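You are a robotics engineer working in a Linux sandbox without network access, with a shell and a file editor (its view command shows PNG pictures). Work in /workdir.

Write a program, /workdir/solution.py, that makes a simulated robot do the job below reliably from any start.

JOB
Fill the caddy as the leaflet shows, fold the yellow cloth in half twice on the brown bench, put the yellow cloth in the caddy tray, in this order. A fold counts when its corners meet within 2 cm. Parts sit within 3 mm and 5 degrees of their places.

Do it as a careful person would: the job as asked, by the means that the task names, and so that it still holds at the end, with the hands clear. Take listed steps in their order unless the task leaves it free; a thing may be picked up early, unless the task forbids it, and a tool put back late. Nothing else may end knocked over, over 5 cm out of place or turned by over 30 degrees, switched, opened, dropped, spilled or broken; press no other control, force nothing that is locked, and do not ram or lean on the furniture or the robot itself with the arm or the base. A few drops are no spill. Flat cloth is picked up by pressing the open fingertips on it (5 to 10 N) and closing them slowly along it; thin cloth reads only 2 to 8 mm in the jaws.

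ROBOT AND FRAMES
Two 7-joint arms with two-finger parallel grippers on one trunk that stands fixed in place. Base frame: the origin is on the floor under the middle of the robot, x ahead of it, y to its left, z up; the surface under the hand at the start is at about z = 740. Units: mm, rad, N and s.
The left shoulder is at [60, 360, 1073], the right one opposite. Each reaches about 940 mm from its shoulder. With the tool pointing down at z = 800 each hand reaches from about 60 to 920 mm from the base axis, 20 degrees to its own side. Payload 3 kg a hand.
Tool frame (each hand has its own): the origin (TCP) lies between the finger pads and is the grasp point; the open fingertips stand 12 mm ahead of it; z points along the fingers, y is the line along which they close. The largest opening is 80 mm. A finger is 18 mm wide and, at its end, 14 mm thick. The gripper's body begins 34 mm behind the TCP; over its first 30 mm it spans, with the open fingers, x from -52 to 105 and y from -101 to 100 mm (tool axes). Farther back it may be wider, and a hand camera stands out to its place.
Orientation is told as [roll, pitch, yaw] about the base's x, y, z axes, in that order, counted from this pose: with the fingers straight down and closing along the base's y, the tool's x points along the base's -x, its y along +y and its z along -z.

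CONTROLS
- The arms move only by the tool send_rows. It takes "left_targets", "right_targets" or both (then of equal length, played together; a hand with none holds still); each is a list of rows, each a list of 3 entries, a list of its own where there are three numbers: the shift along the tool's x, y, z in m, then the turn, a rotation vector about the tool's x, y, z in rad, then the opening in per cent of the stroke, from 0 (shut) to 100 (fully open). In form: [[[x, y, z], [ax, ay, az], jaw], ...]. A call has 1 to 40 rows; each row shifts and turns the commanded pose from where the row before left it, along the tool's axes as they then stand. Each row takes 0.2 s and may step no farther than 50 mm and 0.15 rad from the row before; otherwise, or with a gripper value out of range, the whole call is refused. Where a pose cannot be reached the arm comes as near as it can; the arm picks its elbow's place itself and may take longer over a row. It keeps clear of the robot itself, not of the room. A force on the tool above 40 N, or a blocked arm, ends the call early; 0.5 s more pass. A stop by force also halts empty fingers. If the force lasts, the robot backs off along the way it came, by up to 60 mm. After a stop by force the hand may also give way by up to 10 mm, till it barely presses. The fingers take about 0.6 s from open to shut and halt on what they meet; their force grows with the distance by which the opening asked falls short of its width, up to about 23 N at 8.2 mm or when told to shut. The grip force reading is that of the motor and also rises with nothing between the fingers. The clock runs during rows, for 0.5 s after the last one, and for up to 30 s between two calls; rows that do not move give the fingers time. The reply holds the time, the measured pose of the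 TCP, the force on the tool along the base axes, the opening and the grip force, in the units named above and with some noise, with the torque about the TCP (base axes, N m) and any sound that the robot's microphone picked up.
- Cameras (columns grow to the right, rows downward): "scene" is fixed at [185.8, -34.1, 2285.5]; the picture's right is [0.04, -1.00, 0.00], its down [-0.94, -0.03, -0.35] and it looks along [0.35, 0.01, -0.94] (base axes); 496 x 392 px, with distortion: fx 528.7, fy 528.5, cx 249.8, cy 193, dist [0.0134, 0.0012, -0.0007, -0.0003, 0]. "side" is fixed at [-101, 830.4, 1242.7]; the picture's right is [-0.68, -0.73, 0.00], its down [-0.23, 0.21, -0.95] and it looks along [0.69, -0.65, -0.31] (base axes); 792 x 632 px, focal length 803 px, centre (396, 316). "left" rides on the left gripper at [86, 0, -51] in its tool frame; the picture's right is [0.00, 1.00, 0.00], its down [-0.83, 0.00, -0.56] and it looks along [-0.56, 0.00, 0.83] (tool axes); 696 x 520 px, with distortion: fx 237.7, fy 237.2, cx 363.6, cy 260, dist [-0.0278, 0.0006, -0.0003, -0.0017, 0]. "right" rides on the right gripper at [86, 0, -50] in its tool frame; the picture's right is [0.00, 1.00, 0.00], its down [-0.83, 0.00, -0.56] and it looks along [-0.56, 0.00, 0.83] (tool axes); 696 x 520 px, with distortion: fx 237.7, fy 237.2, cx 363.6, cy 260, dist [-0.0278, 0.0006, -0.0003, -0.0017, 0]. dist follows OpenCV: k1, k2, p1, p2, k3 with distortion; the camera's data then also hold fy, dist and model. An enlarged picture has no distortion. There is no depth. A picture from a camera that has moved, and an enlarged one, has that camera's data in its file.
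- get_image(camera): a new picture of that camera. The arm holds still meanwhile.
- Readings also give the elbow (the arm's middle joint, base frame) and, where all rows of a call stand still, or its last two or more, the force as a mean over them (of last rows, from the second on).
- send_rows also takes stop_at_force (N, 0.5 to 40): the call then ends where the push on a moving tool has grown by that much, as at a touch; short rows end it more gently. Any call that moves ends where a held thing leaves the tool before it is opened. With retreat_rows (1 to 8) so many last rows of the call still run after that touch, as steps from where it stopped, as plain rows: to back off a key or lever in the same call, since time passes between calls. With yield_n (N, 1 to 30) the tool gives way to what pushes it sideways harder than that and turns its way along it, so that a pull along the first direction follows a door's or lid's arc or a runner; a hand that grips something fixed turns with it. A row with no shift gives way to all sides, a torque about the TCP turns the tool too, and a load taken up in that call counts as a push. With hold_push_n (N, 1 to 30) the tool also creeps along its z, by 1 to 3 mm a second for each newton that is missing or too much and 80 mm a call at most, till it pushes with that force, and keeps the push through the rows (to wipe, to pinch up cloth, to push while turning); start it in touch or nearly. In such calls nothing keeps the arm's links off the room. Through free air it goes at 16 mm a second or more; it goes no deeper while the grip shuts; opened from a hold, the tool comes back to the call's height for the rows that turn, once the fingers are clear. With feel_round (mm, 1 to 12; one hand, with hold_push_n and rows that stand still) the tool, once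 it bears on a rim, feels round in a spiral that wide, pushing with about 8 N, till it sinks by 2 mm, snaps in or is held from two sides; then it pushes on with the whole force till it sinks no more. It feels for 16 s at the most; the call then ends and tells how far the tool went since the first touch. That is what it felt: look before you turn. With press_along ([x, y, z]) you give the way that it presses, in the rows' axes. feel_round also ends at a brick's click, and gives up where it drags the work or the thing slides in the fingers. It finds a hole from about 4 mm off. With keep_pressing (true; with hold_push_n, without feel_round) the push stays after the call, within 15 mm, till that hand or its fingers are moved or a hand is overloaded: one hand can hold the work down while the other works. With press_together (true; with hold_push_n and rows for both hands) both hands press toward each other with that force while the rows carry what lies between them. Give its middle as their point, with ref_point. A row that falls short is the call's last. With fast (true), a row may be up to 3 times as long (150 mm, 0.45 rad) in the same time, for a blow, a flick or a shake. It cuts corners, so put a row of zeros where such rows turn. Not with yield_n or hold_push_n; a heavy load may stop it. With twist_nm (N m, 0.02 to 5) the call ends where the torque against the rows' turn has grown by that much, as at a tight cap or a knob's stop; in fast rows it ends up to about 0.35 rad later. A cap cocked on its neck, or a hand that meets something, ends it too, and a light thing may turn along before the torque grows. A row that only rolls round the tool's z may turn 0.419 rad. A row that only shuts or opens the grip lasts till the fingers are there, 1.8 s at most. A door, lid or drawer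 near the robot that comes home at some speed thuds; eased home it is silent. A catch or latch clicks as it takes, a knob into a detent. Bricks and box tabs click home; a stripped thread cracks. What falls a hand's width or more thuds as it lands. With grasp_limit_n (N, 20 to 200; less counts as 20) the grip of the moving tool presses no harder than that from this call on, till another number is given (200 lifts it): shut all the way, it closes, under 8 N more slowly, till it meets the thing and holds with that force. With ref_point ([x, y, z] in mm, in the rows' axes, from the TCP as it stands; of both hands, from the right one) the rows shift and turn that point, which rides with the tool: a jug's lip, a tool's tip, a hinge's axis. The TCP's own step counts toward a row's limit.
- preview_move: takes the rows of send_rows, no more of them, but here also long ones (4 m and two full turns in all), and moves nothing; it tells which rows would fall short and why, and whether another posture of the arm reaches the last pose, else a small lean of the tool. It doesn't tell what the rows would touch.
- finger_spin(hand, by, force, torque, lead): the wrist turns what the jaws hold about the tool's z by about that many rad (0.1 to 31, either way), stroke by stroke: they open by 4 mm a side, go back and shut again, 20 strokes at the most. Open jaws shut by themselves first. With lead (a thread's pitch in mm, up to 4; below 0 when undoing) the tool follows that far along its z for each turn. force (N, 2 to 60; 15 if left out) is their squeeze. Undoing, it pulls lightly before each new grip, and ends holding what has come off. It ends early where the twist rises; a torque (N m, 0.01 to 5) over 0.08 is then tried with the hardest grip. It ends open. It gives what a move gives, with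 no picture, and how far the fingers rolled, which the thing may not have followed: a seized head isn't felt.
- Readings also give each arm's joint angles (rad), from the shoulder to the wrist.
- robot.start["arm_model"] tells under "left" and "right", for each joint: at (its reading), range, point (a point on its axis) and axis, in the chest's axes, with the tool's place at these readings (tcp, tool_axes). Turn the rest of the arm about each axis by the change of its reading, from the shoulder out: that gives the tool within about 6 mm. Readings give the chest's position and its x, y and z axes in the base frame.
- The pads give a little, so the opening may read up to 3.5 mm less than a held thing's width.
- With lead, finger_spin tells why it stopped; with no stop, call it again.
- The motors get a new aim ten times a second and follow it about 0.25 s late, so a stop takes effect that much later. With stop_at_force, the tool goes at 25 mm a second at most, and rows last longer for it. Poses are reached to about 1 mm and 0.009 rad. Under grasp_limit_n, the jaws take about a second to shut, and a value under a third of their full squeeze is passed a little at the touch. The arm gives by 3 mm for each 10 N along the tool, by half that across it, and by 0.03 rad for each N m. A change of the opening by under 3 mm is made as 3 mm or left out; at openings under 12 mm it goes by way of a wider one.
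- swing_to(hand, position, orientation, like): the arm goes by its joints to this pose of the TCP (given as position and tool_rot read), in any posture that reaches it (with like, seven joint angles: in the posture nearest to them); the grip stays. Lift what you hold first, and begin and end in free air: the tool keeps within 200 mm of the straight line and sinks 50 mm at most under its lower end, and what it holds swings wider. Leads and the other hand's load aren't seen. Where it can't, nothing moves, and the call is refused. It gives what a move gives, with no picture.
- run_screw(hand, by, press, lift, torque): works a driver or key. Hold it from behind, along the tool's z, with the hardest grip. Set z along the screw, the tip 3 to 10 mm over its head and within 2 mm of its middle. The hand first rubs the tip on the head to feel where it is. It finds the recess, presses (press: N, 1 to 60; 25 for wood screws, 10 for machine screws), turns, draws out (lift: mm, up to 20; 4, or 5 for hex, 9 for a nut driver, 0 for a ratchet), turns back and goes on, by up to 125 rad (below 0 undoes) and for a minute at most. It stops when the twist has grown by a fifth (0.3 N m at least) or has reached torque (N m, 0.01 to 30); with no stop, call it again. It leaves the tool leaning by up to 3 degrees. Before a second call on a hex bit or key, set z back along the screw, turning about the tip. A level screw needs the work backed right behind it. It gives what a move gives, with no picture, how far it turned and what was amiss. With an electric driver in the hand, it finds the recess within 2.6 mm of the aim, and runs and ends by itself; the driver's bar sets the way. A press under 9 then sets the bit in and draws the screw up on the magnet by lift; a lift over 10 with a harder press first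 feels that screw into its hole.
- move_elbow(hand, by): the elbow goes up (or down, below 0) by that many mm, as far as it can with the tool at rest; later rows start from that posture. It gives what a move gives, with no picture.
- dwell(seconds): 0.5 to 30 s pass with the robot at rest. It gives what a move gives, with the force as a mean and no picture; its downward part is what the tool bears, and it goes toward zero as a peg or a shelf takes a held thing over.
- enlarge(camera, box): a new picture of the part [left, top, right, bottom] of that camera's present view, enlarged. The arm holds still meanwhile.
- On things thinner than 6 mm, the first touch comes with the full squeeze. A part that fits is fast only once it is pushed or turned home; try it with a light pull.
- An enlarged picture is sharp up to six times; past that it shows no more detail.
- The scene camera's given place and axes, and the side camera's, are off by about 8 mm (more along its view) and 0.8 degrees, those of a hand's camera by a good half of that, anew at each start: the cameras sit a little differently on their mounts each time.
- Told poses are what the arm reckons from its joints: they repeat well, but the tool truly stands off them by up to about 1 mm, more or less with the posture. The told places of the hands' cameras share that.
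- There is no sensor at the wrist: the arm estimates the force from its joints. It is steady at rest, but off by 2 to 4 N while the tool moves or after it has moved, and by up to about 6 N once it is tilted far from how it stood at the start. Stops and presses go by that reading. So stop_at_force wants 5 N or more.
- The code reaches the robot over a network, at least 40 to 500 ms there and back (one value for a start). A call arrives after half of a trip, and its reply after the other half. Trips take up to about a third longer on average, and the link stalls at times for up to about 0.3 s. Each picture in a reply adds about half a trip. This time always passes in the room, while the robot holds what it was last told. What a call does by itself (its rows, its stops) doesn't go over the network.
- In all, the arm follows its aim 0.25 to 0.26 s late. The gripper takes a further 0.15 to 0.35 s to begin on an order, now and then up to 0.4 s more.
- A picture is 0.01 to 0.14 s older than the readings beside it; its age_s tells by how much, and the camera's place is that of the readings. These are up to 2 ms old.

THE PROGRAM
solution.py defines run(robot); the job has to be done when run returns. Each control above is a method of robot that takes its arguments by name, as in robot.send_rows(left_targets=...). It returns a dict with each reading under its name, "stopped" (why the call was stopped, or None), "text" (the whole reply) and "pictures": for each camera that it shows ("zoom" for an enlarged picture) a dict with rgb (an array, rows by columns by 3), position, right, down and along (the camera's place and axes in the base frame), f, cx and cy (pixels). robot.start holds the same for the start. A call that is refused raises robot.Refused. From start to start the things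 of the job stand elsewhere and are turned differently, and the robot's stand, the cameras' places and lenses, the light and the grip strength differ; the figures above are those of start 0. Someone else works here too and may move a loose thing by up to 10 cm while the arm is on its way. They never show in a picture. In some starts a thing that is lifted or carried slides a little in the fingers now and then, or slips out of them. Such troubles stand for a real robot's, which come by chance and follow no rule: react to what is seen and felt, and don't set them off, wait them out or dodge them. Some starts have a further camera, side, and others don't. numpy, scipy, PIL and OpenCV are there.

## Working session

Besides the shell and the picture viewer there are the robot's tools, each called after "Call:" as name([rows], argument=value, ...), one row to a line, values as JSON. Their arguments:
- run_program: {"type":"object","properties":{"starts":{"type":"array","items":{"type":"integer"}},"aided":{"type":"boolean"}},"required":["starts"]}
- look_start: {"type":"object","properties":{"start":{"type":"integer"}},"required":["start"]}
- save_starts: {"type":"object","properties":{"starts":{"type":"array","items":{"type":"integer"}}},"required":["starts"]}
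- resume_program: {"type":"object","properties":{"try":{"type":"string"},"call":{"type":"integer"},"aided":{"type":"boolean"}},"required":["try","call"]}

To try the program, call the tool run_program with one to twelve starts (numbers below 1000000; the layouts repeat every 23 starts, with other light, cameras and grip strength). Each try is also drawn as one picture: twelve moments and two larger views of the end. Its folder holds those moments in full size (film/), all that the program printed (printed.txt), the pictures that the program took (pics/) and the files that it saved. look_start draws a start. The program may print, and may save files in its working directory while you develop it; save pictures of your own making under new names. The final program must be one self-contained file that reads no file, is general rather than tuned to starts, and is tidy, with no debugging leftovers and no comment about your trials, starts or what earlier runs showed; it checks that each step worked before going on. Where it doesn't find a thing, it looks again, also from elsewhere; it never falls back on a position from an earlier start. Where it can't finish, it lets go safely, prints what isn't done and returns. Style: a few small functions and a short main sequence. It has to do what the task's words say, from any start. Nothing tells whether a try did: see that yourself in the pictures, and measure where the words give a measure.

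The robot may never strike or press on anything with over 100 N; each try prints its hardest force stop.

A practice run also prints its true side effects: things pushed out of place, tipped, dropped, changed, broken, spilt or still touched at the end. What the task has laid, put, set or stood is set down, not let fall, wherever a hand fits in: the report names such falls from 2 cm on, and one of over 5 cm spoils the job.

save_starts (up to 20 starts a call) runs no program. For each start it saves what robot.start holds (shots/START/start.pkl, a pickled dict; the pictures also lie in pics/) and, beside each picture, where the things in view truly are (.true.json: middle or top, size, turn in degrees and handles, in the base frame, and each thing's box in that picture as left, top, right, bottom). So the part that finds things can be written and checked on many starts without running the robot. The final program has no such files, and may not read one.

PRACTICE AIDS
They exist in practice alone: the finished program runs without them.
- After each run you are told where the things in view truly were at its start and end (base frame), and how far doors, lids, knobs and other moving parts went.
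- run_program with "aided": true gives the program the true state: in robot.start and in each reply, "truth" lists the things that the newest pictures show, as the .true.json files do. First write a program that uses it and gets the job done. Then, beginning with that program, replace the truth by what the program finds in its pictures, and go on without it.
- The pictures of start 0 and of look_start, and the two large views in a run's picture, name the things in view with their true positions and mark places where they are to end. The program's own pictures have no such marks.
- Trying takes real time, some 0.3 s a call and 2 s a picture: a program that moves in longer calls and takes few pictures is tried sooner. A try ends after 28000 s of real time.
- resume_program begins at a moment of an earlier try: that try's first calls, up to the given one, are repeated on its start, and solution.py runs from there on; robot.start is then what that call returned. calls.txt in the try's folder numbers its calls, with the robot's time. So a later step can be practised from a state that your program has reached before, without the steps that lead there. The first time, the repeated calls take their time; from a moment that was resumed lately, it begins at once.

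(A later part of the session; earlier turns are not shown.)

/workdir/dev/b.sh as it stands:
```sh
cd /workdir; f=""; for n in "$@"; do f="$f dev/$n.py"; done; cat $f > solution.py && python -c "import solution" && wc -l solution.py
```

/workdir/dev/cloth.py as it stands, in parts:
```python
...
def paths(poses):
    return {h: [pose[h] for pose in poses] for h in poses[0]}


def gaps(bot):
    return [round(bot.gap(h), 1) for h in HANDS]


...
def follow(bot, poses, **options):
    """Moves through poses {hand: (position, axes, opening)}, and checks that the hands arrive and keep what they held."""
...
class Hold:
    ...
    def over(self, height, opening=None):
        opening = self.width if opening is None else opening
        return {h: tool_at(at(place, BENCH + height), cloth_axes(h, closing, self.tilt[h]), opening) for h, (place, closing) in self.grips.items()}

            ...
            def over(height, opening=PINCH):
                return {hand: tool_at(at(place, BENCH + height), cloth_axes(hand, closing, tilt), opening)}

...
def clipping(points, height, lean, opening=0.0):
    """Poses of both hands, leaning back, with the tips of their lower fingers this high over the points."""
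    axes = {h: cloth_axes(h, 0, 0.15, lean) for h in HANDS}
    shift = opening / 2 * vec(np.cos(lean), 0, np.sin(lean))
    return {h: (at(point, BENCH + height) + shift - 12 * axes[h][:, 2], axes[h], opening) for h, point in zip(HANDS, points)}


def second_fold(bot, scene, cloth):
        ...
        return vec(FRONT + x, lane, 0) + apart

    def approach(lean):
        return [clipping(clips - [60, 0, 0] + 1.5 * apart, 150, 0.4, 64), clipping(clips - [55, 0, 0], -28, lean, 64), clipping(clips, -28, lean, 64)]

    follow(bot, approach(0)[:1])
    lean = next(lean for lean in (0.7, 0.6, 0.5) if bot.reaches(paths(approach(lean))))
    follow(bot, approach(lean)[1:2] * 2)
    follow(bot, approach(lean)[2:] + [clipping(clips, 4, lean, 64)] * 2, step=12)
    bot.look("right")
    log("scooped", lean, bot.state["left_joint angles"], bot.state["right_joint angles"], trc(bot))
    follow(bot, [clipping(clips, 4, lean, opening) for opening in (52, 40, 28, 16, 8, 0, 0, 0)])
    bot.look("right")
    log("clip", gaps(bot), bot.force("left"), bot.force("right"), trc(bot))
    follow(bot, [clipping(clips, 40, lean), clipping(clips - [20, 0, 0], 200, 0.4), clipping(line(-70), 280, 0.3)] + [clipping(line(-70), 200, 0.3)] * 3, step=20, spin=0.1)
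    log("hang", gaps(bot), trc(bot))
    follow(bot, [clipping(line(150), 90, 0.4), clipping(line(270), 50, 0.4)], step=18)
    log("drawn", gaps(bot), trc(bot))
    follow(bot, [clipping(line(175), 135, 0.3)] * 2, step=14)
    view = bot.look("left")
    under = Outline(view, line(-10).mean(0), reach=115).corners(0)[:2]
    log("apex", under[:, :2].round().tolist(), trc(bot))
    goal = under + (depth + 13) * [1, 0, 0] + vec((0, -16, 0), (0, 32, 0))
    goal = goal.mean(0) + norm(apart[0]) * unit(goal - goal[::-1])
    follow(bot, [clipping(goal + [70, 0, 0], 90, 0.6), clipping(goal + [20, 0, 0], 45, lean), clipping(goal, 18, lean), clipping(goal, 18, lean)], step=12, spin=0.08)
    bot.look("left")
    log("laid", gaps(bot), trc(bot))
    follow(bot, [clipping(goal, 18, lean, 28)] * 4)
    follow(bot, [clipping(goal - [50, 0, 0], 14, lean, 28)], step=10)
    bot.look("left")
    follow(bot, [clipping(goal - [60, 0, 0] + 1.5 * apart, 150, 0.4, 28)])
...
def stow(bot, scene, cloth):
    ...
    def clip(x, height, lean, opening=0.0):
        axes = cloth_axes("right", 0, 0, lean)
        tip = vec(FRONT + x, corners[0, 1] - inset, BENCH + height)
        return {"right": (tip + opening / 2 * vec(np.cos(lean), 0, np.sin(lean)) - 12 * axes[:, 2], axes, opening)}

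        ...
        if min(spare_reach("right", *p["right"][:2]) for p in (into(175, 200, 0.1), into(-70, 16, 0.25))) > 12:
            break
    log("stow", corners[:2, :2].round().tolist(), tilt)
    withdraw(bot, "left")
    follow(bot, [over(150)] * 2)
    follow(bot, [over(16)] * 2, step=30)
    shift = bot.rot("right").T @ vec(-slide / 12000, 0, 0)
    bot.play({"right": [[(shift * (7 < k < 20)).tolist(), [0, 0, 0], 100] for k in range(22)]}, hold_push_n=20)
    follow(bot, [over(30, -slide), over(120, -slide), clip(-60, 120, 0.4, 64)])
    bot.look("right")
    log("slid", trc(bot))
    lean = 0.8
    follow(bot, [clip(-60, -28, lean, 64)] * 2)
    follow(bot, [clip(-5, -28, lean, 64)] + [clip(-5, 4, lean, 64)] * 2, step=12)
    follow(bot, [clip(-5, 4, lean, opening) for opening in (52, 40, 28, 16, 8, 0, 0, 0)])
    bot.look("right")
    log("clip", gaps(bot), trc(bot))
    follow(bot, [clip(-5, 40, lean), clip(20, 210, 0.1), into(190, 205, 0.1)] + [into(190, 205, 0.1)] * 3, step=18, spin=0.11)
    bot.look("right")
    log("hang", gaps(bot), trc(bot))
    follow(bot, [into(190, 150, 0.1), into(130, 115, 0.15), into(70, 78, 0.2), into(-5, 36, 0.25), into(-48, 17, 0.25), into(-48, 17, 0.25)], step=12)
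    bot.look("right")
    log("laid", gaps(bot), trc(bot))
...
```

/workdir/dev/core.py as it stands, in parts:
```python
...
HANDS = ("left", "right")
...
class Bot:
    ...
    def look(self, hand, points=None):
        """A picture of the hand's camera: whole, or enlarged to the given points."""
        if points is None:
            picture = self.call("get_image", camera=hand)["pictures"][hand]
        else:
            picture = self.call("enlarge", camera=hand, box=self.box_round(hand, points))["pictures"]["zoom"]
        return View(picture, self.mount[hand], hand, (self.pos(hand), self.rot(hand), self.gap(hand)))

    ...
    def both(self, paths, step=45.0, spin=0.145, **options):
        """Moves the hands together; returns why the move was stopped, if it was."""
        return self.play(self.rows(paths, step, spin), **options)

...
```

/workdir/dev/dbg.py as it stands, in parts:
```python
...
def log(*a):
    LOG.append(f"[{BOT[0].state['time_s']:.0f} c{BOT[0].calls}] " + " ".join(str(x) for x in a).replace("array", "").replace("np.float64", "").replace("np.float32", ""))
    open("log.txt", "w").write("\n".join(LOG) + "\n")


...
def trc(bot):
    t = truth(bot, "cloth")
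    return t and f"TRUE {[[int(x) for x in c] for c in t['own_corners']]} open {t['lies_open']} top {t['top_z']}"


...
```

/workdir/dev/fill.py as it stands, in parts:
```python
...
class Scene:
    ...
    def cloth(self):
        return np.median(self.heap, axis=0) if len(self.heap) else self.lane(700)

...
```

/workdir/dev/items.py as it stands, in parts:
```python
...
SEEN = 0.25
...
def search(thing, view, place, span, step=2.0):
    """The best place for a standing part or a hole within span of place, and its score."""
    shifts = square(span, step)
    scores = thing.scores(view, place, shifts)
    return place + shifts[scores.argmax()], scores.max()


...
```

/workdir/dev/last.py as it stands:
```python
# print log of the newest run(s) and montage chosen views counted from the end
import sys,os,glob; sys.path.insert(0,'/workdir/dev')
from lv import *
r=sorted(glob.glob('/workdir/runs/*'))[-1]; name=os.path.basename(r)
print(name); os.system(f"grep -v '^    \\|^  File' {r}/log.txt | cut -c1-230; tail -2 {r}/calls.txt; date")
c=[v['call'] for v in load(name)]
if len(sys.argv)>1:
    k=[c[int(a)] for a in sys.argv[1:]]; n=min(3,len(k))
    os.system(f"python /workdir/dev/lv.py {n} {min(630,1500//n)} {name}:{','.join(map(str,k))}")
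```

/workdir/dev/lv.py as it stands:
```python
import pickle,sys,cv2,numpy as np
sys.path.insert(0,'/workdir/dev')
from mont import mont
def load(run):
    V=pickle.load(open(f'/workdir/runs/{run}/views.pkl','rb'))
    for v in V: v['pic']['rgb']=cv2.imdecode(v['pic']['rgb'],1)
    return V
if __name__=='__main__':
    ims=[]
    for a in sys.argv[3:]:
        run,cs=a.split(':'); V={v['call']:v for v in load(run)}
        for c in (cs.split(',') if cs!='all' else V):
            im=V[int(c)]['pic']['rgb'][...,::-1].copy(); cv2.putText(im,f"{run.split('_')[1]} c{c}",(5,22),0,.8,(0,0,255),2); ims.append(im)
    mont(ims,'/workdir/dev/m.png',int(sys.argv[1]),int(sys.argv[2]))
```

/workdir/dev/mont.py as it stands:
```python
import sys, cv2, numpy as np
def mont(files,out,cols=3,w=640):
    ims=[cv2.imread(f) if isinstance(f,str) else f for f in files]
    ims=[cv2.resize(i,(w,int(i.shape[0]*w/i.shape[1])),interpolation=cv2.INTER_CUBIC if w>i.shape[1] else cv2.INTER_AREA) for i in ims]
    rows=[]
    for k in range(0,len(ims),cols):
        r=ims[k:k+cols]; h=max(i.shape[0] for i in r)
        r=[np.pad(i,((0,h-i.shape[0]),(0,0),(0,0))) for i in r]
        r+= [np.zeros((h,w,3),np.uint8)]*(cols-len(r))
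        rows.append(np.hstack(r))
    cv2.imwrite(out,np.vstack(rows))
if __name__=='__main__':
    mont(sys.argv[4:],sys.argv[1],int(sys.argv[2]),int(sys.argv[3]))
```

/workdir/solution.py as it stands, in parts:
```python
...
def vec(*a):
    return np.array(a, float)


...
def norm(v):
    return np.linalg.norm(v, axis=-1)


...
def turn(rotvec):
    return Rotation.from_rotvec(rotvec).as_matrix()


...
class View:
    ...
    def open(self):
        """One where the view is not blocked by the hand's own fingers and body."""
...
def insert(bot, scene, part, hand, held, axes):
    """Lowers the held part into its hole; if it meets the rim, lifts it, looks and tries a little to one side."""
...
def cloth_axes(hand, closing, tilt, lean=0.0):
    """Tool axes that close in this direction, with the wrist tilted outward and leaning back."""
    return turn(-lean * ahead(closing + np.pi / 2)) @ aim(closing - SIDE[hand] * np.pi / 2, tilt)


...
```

View /workdir/dev/m.png

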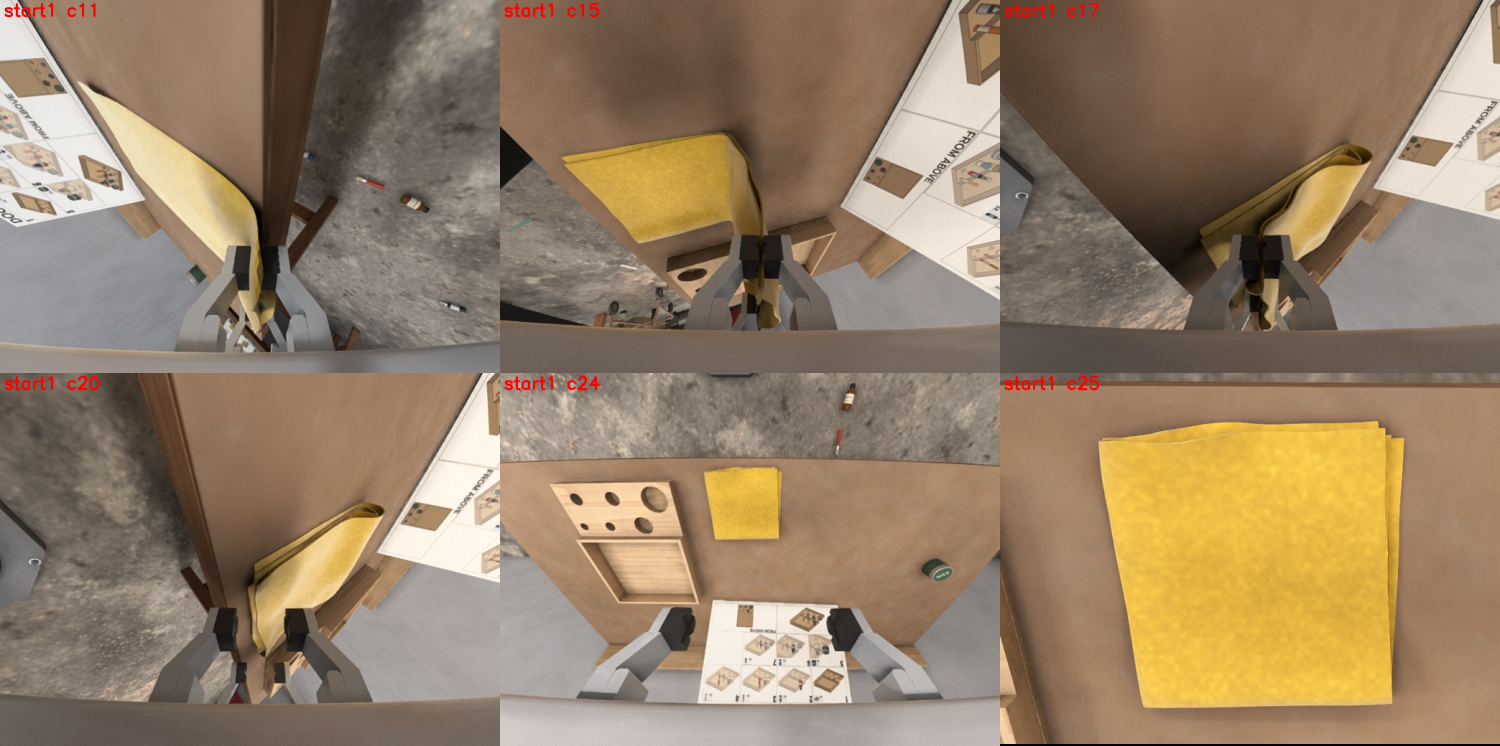

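```bash
cd /workdir
cat > dev/kin.py <<'E'
import pickle,sys; sys.path.insert(0,'/workdir')
import numpy as np
from solution import *
S=pickle.load(open('/workdir/shots/1/start.pkl','rb')); M=S['arm_model']; chest=np.array(S['chest position'],float)
def fk(h,q):
    m=M[h]; R=np.eye(3); t=np.zeros(3); pts=[]
    for k in range(7):
        a=np.array(m['axis'][k],float); p=np.array(m['point'][k],float)
        pts.append(R@p+t+chest)
        r=turn(a/np.linalg.norm(a)*(q[k]-m['at'][k])); t=t+R@(p-r@p); R=R@r
    return R@np.array(m['tcp'])+t+chest, R@np.array(m['tool_axes']).T, pts
def ik(h,pos,axes,n=60,seed=0):
    lo,hi=np.array(M[h]['range']).T; rng=np.random.default_rng(seed); out=[]
    for _ in range(n):
        def f(q):
            p,R,_=fk(h,q); return np.r_[(p-pos)/100,Rotation.from_matrix(axes.T@R).as_rotvec()*3]
        r=least_squares(f,rng.uniform(lo,hi),bounds=(lo,hi),max_nfev=60)
        if r.cost<1e-5: out.append((min((r.x-lo).min(),(hi-r.x).min()),r.x,fk(h,r.x)[2][3]))
    return sorted(out,key=lambda o:-o[0])
if __name__=='__main__':
    np.set_printoptions(precision=2,suppress=True,linewidth=200)
    print(M['left']['range']); print(fk('left',S['left_joint angles'])[:2],S['left_position'])
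    for h,y in (('left',242),('right',138),('left',60),('right',-45)):
        for lean in (0.7,1.05):
            a=cloth_axes(h,0,0.15,lean)
            for m,q,e in ik(h,vec(490,y,740)-12*a[:,2],a,24)[:4]: print(h,y,lean,round(m,2),q,e.round())
E
timeout 500 python dev/kin.py
```

```text
[[-2.86234, 2.86234], [-1.72788, 1.72788], [-2.86234, 2.86234], [0.10472, 3.03687], [-2.86234, 2.86234], [-0.57596, 3.12414], [-3.64774, 2.07694]]
(array([ 501.38,  403.66, 1057.12]), array([[-1., -0., -0.],
       [-0.,  1., -0.],
       [ 0., -0., -1.]])) [501.5, 403.4, 1057.2]
left 242 0.7 0.05 [-0.91  0.8   0.89  2.54 -2.81  0.66  0.79] [ 273.  528. 1255.]
left 242 0.7 0.01 [-0.74  0.68  0.79  2.53 -2.85  0.61  0.98] [ 280.  481. 1282.]
left 242 0.7 0.01 [-0.73  0.68  0.78  2.53 -2.86  0.61  0.99] [ 280.  479. 1283.]
left 242 0.7 0.0 [-0.72  0.67  0.77  2.52 -2.86  0.6   1.  ] [ 280.  475. 1285.]
right 138 0.7 0.83 [ 1.12  0.81 -0.29  1.83 -1.69  0.26  0.98] [ 204. -115. 1234.]
right 138 0.7 0.5 [ 1.55  1.01 -0.79  1.86 -1.3  -0.08  0.9 ] [ 126.  -63. 1192.]
right 138 0.7 0.44 [-0.07  1.29  1.07  1.94 -2.27  1.14  0.55] [ 379. -309. 1123.]
right 138 0.7 0.44 [-1.53 -1.05  2.29  1.91 -1.02 -0.14  0.68] [ 110.  -56. 1182.]
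right 138 1.05 0.76 [ 0.87  0.81  0.13  1.91 -2.1   0.87  1.18] [ 237. -135. 1231.]
right 138 1.05 0.58 [ 0.43  0.93  0.59  1.95 -2.28  1.12  1.01] [ 309. -196. 1206.]
right 138 1.05 0.48 [-1.48 -1.04  2.38  1.84 -1.79  0.33  1.45] [  90.  -53. 1180.]
right 138 1.05 0.22 [ 1.98  1.51 -1.21  1.86 -1.27 -0.15  1.39] [   4.  -39. 1063.]
left 60 0.7 0.42 [ 0.3   0.58  0.3   2.28 -2.44  0.52  1.25] [ 282.  267. 1294.]
left 60 0.7 0.24 [-0.8   1.48  1.13  2.44 -2.62  1.23  0.31] [ 336.  535. 1066.]
left 60 0.7 0.17 [-2.   -0.65  2.68  2.19 -2.69  0.27  1.89] [ 197.  148. 1281.]
left 60 0.7 0.14 [-0.85  1.59  1.14  2.45 -2.66  1.28  0.23] [ 325.  546. 1034.]
left 60 1.05 0.08 [-0.4   1.04  0.91  2.47 -2.78  1.33  0.89] [ 360.  416. 1189.]
left 60 1.05 0.07 [-1.58 -0.82  2.43  2.31 -2.48  0.6   2.01] [ 115.   86. 1242.]
left 60 1.05 0.03 [-1.53 -0.85  2.4   2.3  -2.49  0.58  2.05] [ 105.   80. 1235.]
left 60 1.05 0.0 [ 2.06  1.4  -1.01  2.18 -2.86  0.26 -3.3 ] [ -28.   45. 1083.]
right -45 0.7 0.48 [-0.09  0.71  0.67  2.3  -2.38  0.7   0.99] [ 319. -331. 1269.]
right -45 0.7 0.39 [-0.54  1.13  1.04  2.37 -2.47  1.03  0.61] [ 356. -456. 1172.]
right -45 0.7 0.39 [ 0.8   0.58 -0.14  2.21 -2.47  0.37  1.51] [ 238. -195. 1292.]
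right -45 0.7 0.12 [-1.9  -0.69  2.61  2.14 -2.69  0.23  1.96] [ 183. -132. 1271.]
right -45 1.05 0.27 [ 0.04  0.75  0.63  2.4  -2.59  1.16  1.19] [ 322. -301. 1259.]
right -45 1.05 0.06 [-0.43  1.14  0.95  2.45 -2.81  1.37  0.8 ] [ 367. -428. 1162.]
right -45 1.05 0.03 [ 1.64  0.88 -0.76  2.26 -2.46  0.54  2.04] [  97.  -75. 1228.]
right -45 1.05 0.02 [-1.49 -0.89  2.37  2.26 -2.46  0.53  2.06] [  94.  -73. 1226.]
```

```bash
cd /workdir; python - <<'E'
s=open('dev/cloth.py').read()
s=s.replace("(depth + 13)","(depth + 16)")
old=s[s.index("    follow(bot, approach(lean)[2:] + [clip"):s.index("    log(\"clip\", gaps(bot), bot.force")]
new='''    follow(bot, approach(lean)[2:] * 2, step=15)
    for hand in HANDS:
        follow(bot, [{hand: clipping(clips, 3, lean, 54)[hand]}] * 2, step=10)
        follow(bot, [{hand: clipping(clips, 3, lean, opening)[hand]} for opening in (44, 34, 24, 15, 7, 0, 0, 0)])
        log("clipped", lean, gaps(bot), trc(bot))
    bot.look("right")
'''
s=s.replace(old,new)
s=s.replace("clipping(clips, -28, lean, 64)]","clipping(clips - [6, 0, 0], -28, lean, 64)]")
s=s.replace("    follow(bot, [over(30, -slide), over(120, -slide), clip(-60, 120, 0.4, 64)])\n","    bot.both(paths([over(45, -slide)]))\n    follow(bot, [over(120, -slide), clip(-60, 120, 0.4, 64)])\n")
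s=s.replace("follow(bot, [clip(-5, -28, lean, 64)] + [clip(-5, 4, lean, 64)] * 2, step=12)","follow(bot, [clip(-10, -28, lean, 64)] + [clip(-5, 3, lean, 60)] * 2, step=12)").replace("[clip(-5, 4, lean, opening) for opening in (52, 40, 28, 16, 8, 0, 0, 0)]","[clip(-5, 3, lean, opening) for opening in (50, 40, 30, 20, 10, 0, 0, 0)]")
open('dev/cloth.py','w').write(s)
E
sh dev/b.sh core items fill cloth r1 m0 c16 dbg
```

```text
1583 solution.py
```

Call:
resume_program(try="runs/054_start1", call=98, aided=true)

```text
start 1: the program ran to its end; ended at 298 s after 47 calls; force stops 0; side effects: ck oil on the floor; ck brush on the floor; ck pen on the floor; ck filler on the floor; ck graphite on the floor; picture: runs/059_start1/film.png
truly, at the start (base frame, mm): door oil bottle middle [587.0, 335.0, 790.0], turned 36.0 degrees; round wax brush middle [849.0, 415.0, 800.0], turned -83.0 degrees; touch-up pen middle [739.0, 313.0, 796.0], turned -101.0 degrees; small wax tin middle [785.0, 642.0, 761.0], turned 128.0 degrees; filler stick middle [945.0, 463.0, 779.0], turned -108.0 degrees; lock graphite puffer middle [665.0, 331.0, 788.0], turned -121.0 degrees; yellow cloth middle [746.0, 227.0, 760.0], its own corners [[691.0, 232.0, 741.0], [744.0, 120.0, 741.0], [753.0, 212.0, 796.0], [802.0, 356.0, 741.0]], 25% lying open; brown bench top [871.0, 150.0, 740.0], turned -90.0 degrees; caddy tray top [790.0, -170.0, 748.0], turned -90.0 degrees; plywood caddy middle [730.0, -170.0, 762.0], turned -90.0 degrees
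truly, at the end (base frame, mm): door oil bottle middle [292.0, 572.0, 20.0], turned 84.0 degrees; round wax brush middle [481.0, 565.0, 11.0], turned -88.0 degrees; small wax tin middle [785.0, 642.0, 761.0], turned 128.0 degrees; lock graphite puffer middle [-143.0, 1057.0, 12.0], turned -58.0 degrees; yellow cloth middle [786.0, -162.0, 754.0], its own corners [[717.0, -238.0, 752.0], [715.0, -230.0, 760.0], [713.0, -236.0, 749.0], [718.0, -234.0, 751.0]], 26% lying open; brown bench top [871.0, 150.0, 740.0], turned -90.0 degrees; caddy tray top [790.0, -170.0, 748.0], turned -90.0 degrees; plywood caddy middle [730.0, -170.0, 762.0], turned -90.0 degrees
```

```bash
cd /workdir; python dev/last.py -6 -5 -4 -3 -2 -1
```

```text
[202 c5] SEEN 0.52 True TRUE [[504, 255, 728], [503, 256, 746], [817, 242, 742], [813, 234, 741]] open 0.51 top 754.0
[202 c5] oblong [151.13 317.15 157.96 316.74] 1.049
[202 c5] FOLD1 9.0 False [[504.0, 259.0], [499.0, 108.0], [815.0, 85.0], [821.0, 243.0]] TRUE [[504, 255, 728], [503, 256, 746], [817, 242, 742], [813, 234, 741]] open 0.51 top 754.0
[202 c5] clips [[518.0, 242.0], [518.0, 139.0]] [13.68 19.4 ]
[216 c10] clipped 0.7 [3.6, 64.1] TRUE [[505, 252, 762], [505, 255, 764], [810, 246, 741], [810, 237, 741]] open 0.5 top 764.0
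[220 c12] clipped 0.7 [3.6, 3.4] TRUE [[504, 252, 763], [505, 254, 764], [803, 239, 742], [803, 231, 741]] open 0.49 top 773.0
[220 c13] clip [3.6, 3.4] [ 2.  -1.6 10. ] [3.  0.5 5.6] TRUE [[504, 252, 763], [505, 255, 764], [803, 239, 742], [803, 231, 741]] open 0.49 top 773.0
[225 c14] hang [2.8, 3.1] TRUE [[448, 187, 959], [449, 190, 959], [447, 161, 648], [440, 153, 647]] open 0.06 top 972.0
[230 c15] drawn [2.8, 3.1] TRUE [[784, 185, 809], [785, 188, 809], [535, 197, 741], [534, 191, 743]] open 0.44 top 823.0
[233 c17] apex [[538.0, 200.0], [520.0, 45.0]] TRUE [[692, 186, 897], [693, 189, 897], [539, 198, 741], [538, 192, 743]] open 0.3 top 910.0
[237 c19] laid [2.8, 3.1] TRUE [[553, 190, 775], [553, 193, 777], [541, 199, 741], [540, 193, 743]] open 0.26 top 785.0
[250 c27] SEEN 0.27 True TRUE [[533, 191, 745], [536, 193, 751], [541, 199, 741], [540, 193, 743]] open 0.27 top 757.0
[250 c27] oblong [159.   158.92 164.64 157.32] 1.038
[250 c27] FOLD2 -6 MISS 11 rel [[-4, -3], [-2, -1], [4, 5], [2, -1]] z [745, 751, 741, 743]
[250 c27] stow [[543.0, 201.0], [521.0, 44.0]] 0.0
[270 c34] slid TRUE [[507, 194, 745], [510, 195, 751], [515, 201, 741], [513, 195, 743]] open 0.27 top 757.0
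[277 c38] clip [80.1, 4.8] TRUE [[508, 193, 760], [513, 195, 764], [508, 199, 742], [513, 195, 752]] open 0.26 top 766.0
[284 c40] hang [80.1, 4.5] TRUE [[721, 21, 964], [720, 33, 963], [714, 18, 951], [719, 21, 956]] open 0.11 top 968.0
[291 c42] laid [80.1, 4.5] TRUE [[721, -221, 784], [717, -214, 784], [714, -228, 772], [719, -220, 775]] open 0.23 top 788.0
[298 c46] END TRUE [[717, -238, 752], [715, -230, 760], [713, -236, 749], [718, -234, 751]] open 0.26 top 773.0
[298 c46] STOWED MISS 8 rel [[1, -4], [-1, 4], [-3, -2], [2, 0]] z [752, 760, 749, 751]
[298 c46] real 359
144 297.7 s send_rows
145 297.8 s enlarge
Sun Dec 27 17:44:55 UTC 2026
059_start1
```

View /workdir/dev/m.png

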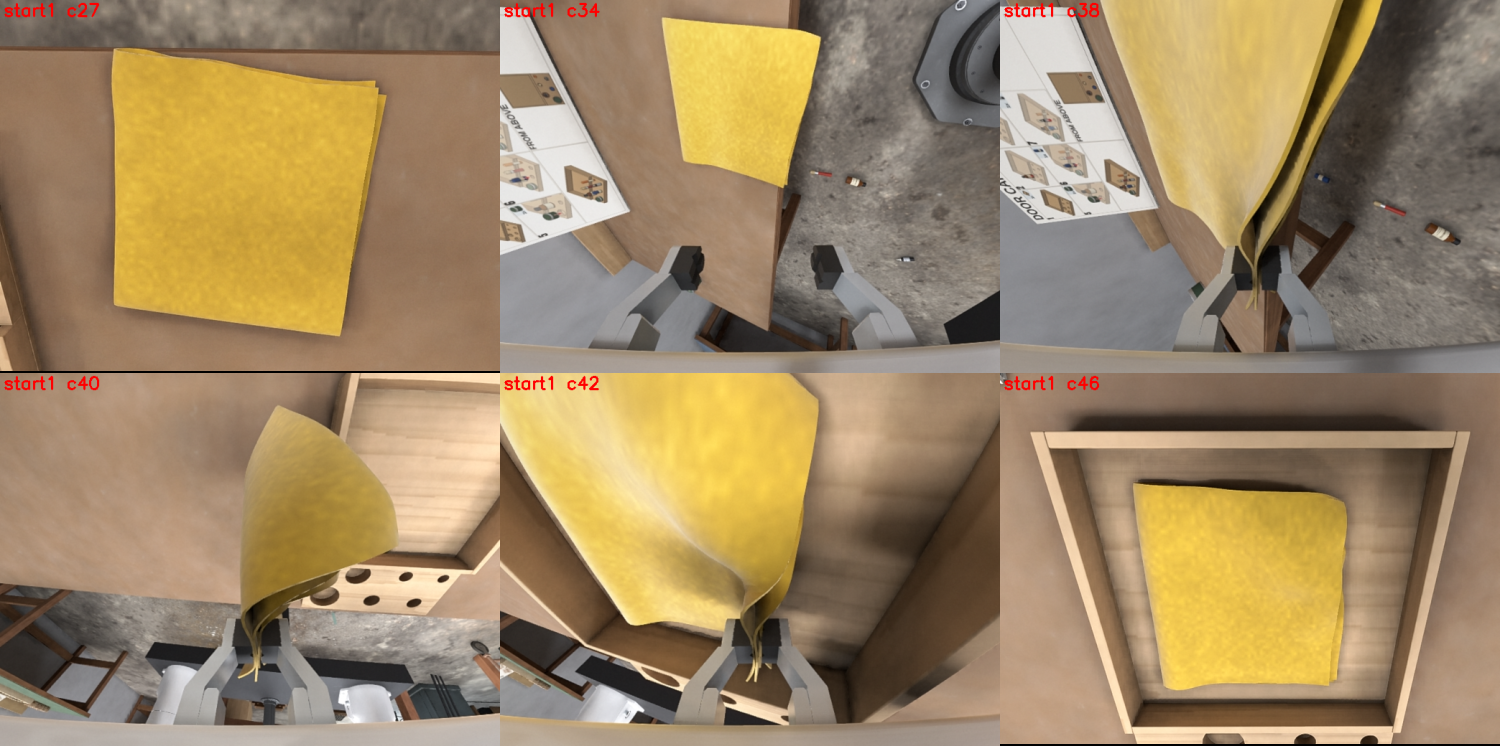

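```bash
cd /workdir; cp dev/cloth.py dev/cloth_059.py
cat dev/t6.py; cd dev; python t6.py '051_start1,051_start19,051_start5' 11 3; grep -h "SEEN\|pair\|hold\|pinched\|stretched\|TROUBLE\|stuck" ../runs/051_start1/log.txt | cut -c1-150 | sed 's/TRUE.*//' | sed -n 18,62p
```

```text
# montage of the SEEN views of runs, with the grips that followed
from t4 import *
import re
ims=[]; cols=int(sys.argv[2]) if len(sys.argv)>2 else 7
for r in sorted(g for a in sys.argv[1].split(',') for g in glob.glob(f'/workdir/runs/{a}')):
    name=os.path.basename(r); V={v['call']:v for v in load(name)}
    lines=open(r+'/log.txt').read().split('\n'); row=[]; last=None
    seen=[i for i,l in enumerate(lines) if ' SEEN ' in l]
    for i,j in zip(seen,seen[1:]+[len(lines)]):
        c=int(re.search(r' c(\d+)\]',lines[i]).group(1)); v=V[c]; t=cloth_truth(v); part='\n'.join(lines[i:j])
        if 'pinched' not in part and j!=len(lines): continue
        view=mkview(v); o=Outline(view,vec(700,view.eye[1],0))
        g=re.findall(r'AT (.*)',part); pairs=[]
        if g:
            n=[float(x) for x in re.findall(r'-?\d+\.?\d*',g[-1])]
            pairs=[(vec(*n[k:k+2],0)-33*vec(*n[k+2:k+4],0),vec(*n[k:k+2],0)+33*vec(*n[k+2:k+4],0)) for k in range(0,len(n),4)]
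        p=re.search(r'pinched \[(.*?)\]',part); s=re.search(r'stretched (\d+)',part)
        im=draw(view,t,f"{name[9:]} c{c} {o.area/SIZE**2:.2f}",pairs,o)
        cv2.putText(im,(p.group(1) if p else '')+(' s'+s.group(1) if s else '')+(' one' if 'shake' in part else '')+(' T!' if 'TROUBLE' in part else ''),(5,410),0,.85,(255,255,255),2)
        row.append(im)
    ims+=row+[0*row[0]]*(-len(row)%cols if len(sys.argv)>3 else 0)
mont(ims,'/workdir/dev/m.png',cols,1900//max(cols,7))
[111 c59] hold {'left': (([753., 290.]), 4), 'right': (([799.,  81.]), 24)} [0.35 0.35] [ 18. -62.] False
[111 c59] pair 0.94 [797. 350.] [649. 116.]
[111 c59] hold {'left': (([771., 314.]), -62), 'right': (([694., 132.]), -32)} [0.15 0.25] [18 18] True
[131 c64] pinched [2.5, 0.0] 
[136 c67] TROUBLE the pinch did not take [52.1, 51.0] 
[146 c71] SEEN 0.4 True 
[146 c71] stuck 0
[146 c71] pair 1.46 [754. 383.] [643. 123.]
[146 c71] hold {'left': (([764., 334.]), -23), 'right': (([688., 135.]), -23)} [0.15 0.25] [18 18] True
[163 c76] pinched [2.8, 7.6] 
[169 c78] stretched 231 [2.8, 5.0] 
[191 c87] SEEN 0.78 True 
[191 c87] stuck 0
[191 c87] pair 2.04 [601. 369.] [538.  56.]
[191 c87] hold {'left': (([634., 344.]), -11), 'right': (([578.,  72.]), -11)} [ 0.15 -0.05] [18 18] True
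[206 c92] pinched [2.8, 2.5] 
[212 c94] stretched 278 [2.8, 2.5] 
[233 c103] SEEN 0.89 True 
[233 c103] hold {'left': (([681., 344.]), 1), 'right': (([688.,  77.]), 1)} [0.15 0.  ] [18 18] True
[252 c108] pinched [2.5, 3.1] 
[276 c118] SEEN 0.51 True 
[276 c118] stuck 0
[276 c118] pair 1.96 [549. 363.] [572.  45.]
[276 c118] hold {'left': (([589., 349.]), 4), 'right': (([609.,  68.]), 4)} [ 0.15 -0.05] [18 18] True
[291 c123] pinched [2.5, 3.1] 
[296 c125] stretched 277 [2.5, 3.1] 
[316 c134] SEEN 0.49 True 
[316 c134] stuck 1
[316 c134] pair 1.49 [576. 237.] [827.  50.]
[316 c134] hold {'left': (([611., 259.]), 53), 'right': (([793.,  83.]), 23)} [0.35 0.25] [ 18. -57.] False
[316 c134] hold {'left': (([611., 259.]), 53), 'right': (([793.,  83.]), 23)} [0.35 0.35] [ 18. -56.] False
[316 c134] hold {'left': (([611., 259.]), 53), 'right': (([788.,  88.]), 33)} [0.35 0.05] [ 18. -60.] False
[316 c134] hold {'left': (([611., 259.]), 53), 'right': (([788.,  88.]), 33)} [0.35 0.05] [ 18. -60.] False
[316 c134] pair 1.37 [804. 370.] [827.  50.]
[316 c134] hold {'left': (([766., 345.]), 4), 'right': (([790.,  76.]), 4)} [0.15 0.35] [ 18. -28.] False
[316 c134] hold {'left': (([766., 345.]), 4), 'right': (([790.,  76.]), 4)} [0.35 0.35] [ 18. -28.] False
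[316 c134] hold {'left': (([766., 345.]), 4), 'right': (([790.,  76.]), 4)} [0.15 0.35] [ 18. -28.] False
[316 c134] hold {'left': (([766., 345.]), 4), 'right': (([790.,  76.]), 4)} [0.35 0.35] [ 18. -28.] False
[316 c134] pair 1.33 [576. 237.] [763.  55.]
[316 c134] hold {'left': (([614., 258.]), 46), 'right': (([780.,  91.]), 46)} [ 0.35 -0.5 ] [ 18. -40.] False
[316 c134] hold {'left': (([614., 258.]), 46), 'right': (([780.,  91.]), 46)} [ 0.35 -0.5 ] [ 18. -40.] False
[316 c134] hold {'left': (([614., 258.]), 46), 'right': (([780.,  91.]), 46)} [ 0.35 -0.5 ] [ 18. -40.] False
[316 c134] hold {'left': (([614., 258.]), 46), 'right': (([780.,  91.]), 46)} [ 0.35 -0.5 ] [ 18. -40.] False
[316 c134] pair 1.2 [576. 237.] [782.  69.]
[316 c134] hold {'left': (([612., 259.]), 51), 'right': (([789.,  81.]), 21)} [0.35 0.35] [ 18. -49.] False
```

View /workdir/dev/m.png

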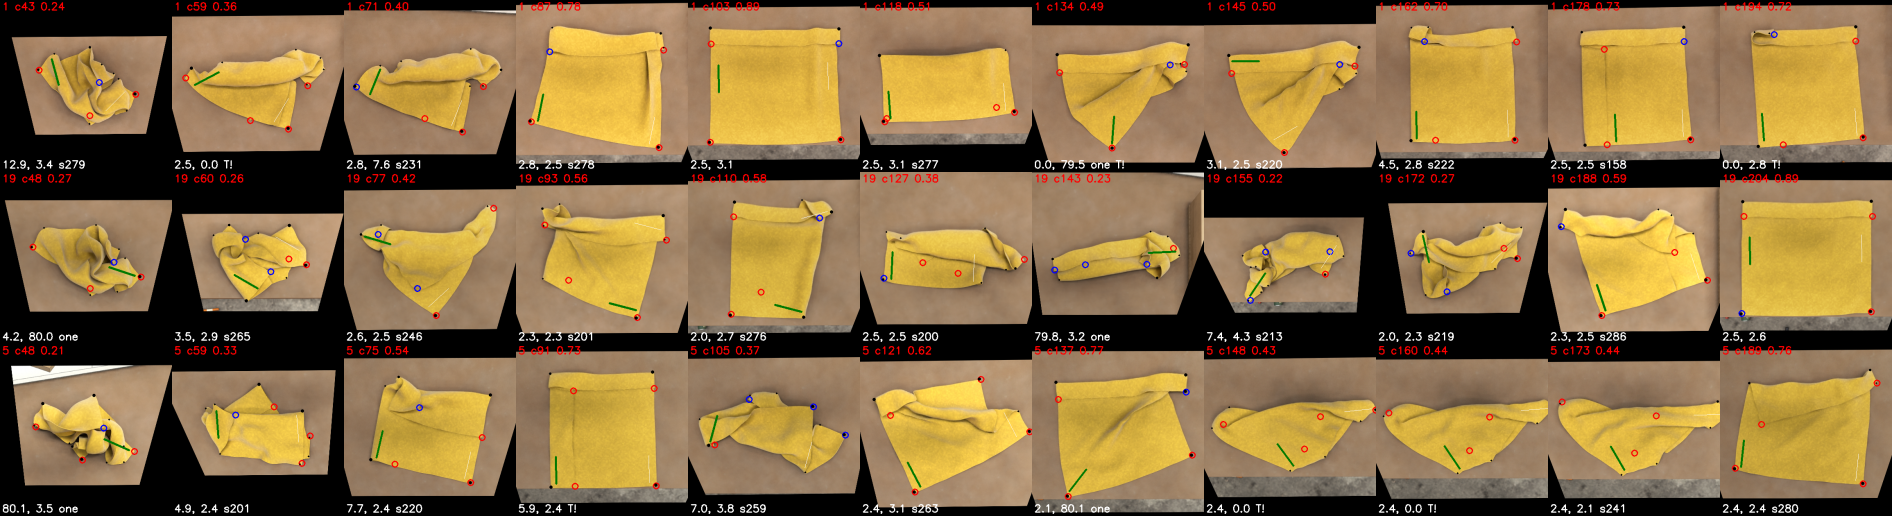

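```bash
cd /workdir; grep -n "c10[3-9]\]\|c11[0-8]\]" runs/051_start1/log.txt | cut -c1-170; python dev/lv.py 2 600 051_start1:103,118; python - <<'E'
import glob,re,numpy as np
rows=[]
for f in glob.glob('/workdir/runs/051*/log.txt')+glob.glob('/workdir/runs/030*/log.txt'):
    L=open(f).read().split('\n'); hold=None; area=None; fold=False
    for l in L:
        if ' SEEN ' in l: area=float(l.split('SEEN')[1].split()[0])
        if 'TRY' in l: fold=True
        if ' hold ' in l and l.endswith('True'): hold=l
        if 'shake' in l: hold=None
        if ' pinched ' in l and hold and not fold:
            g=[float(x) for x in re.search(r'pinched \[(.*?)\]',l).group(1).split(',')]
            m=re.search(r'\} \[(.*?)\]',hold)
            if not m: continue
            t=[float(x) for x in m.group(1).split()]
            if len(t)==2: rows+=[(t[k],g[k],area) for k in (0,1)]
R=np.array(rows); print(len(R))
for a,b in ((-1,-.25),(-.25,-.04),(-.04,.1),(.1,.2),(.2,.3),(.3,.5)):
    k=(R[:,0]>=a)&(R[:,0]<b); print(a,b,k.sum(),(R[k,1]<1).sum())
for a,b in ((0,.33),(.33,.5),(.5,.7),(.7,1)):
    k=(R[:,2]>=a)&(R[:,2]<b); print('area',a,b,k.sum(),(R[k,1]<1).sum())
E
```

```text
58:[233 c103] SEEN 0.89 True TRUE [[532, 46, 741], [763, 53, 747], [764, 362, 743], [525, 364, 741]] open 0.87 top 750.0
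59:[233 c103] oblong [319.39 268.64 314.9  277.81] 1.008
60:[233 c103] hold {'left': (([681., 344.]), 1), 'right': (([688.,  77.]), 1)} [0.15 0.  ] [18 18] True
61:[233 c103] AT 681 344 1.00 0.03 688 77 1.00 0.03
62:[238 c105] still 0.9986902 1512
63:[251 c107] shut [8.1, 10.1] [(1.5), (1.8)]
64:[252 c108] pinched [2.5, 3.1] TRUE [[564, 33, 741], [720, 74, 768], [740, 355, 744], [540, 351, 741]] open 0.7 top 770.0
65:[259 c110] hang [2.5, 3.1] [0.15 0.1 ] TRUE [[455, 48, 778], [484, 95, 800], [446, 355, 765], [443, 364, 764]] open 0.15 top 927.0
66:[265 c111] laid [2.5, 3.1] TRUE [[559, 44, 741], [580, 87, 741], [555, 358, 741], [547, 363, 742]] open 0.47 top 774.0
67:[276 c118] SEEN 0.51 True TRUE [[571, 43, 741], [583, 87, 741], [555, 356, 741], [548, 360, 742]] open 0.49 top 766.0
68:[276 c118] oblong [318.32 151.88 307.27 163.  ] 1.032
69:[276 c118] FOLD1 46.0 False TRUE [[571, 43, 741], [583, 87, 741], [555, 356, 741], [548, 360, 742]] open 0.49 top 766.0
70:[276 c118] stuck 0
71:[276 c118] pair 1.96 [549. 363.] [572.  45.]
72:[276 c118] hold {'left': (([589., 349.]), 4), 'right': (([609.,  68.]), 4)} [ 0.15 -0.05] [18 18] True
73:[276 c118] AT 589 349 1.00 0.07 609 68 1.00 0.07
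220
-1 -0.25 3 0
-0.25 -0.04 35 1
-0.04 0.1 10 2
0.1 0.2 115 11
0.2 0.3 32 1
0.3 0.5 25 0
area 0 0.33 36 1
area 0.33 0.5 52 3
area 0.5 0.7 42 2
area 0.7 1 88 9
```

View /workdir/dev/m.png

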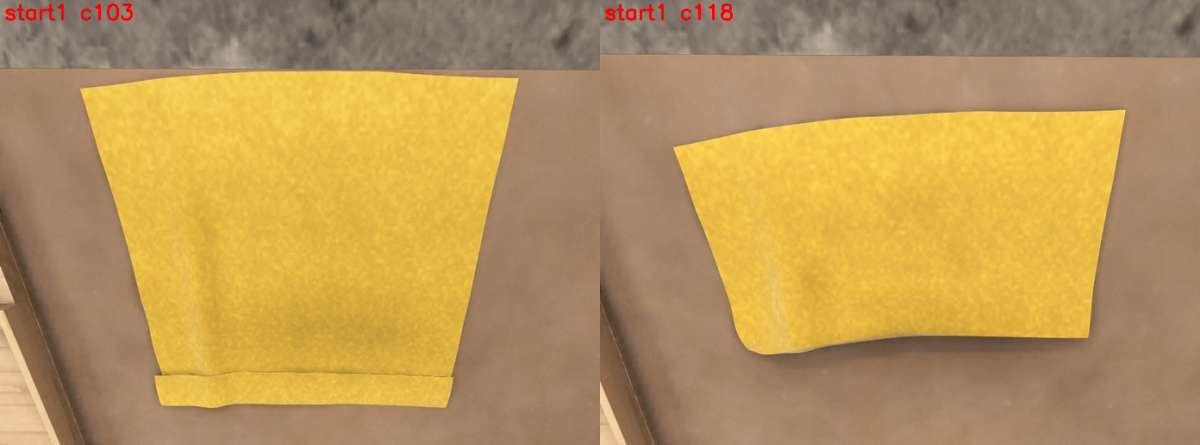

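```bash
cd /workdir; python - <<'E'
import glob,re
for f in sorted(glob.glob('/workdir/runs/0[3-5]*/log.txt')):
    L=open(f).read().split('\n'); s=p=h=None
    for l in L:
        if ' shut ' in l: s=l.split('shut')[1][:14]
        if ' pinched ' in l: p=l.split('pinched')[1][:11]
        if ' hang ' in l: h=[int(c.split(',')[2].strip(' ]')) for c in re.search(r'TRUE \[\[(.*?)\]\]',l).group(1).split('], [')]
        if ' FOLD1 ' in l and s: print(f[14:26],s,p,h,l.split('FOLD1')[1][:12])
E
```

```text
051_start1/l  [8.1, 10.1] [  [2.5, 3.1] [778, 800, 765, 764]  46.0 False 
051_start10/  [7.9, 8.1] [(  [2.6, 2.5] [768, 770, 768, 768]  10.0 False 
051_start11/  [2.7, 2.7] [(  [2.7, 2.7] [768, 770, 772, 770]  9.0 False T
051_start18/  [2.6, 6.7] [(  [2.6, 2.5] [766, 769, 768, 767]  6.0 False T
051_start2/l  [2.8, 7.8] [(  [2.8, 2.5] [769, 767, 769, 771]  14.0 False 
051_start3/l  [6.9, 6.4] [(  [2.6, 2.6] [768, 770, 770, 768]  4.0 False T
054_start1/l  [7.0, 6.7] [(  [2.5, 2.5] [768, 771, 769, 769]  9.0 False [
```

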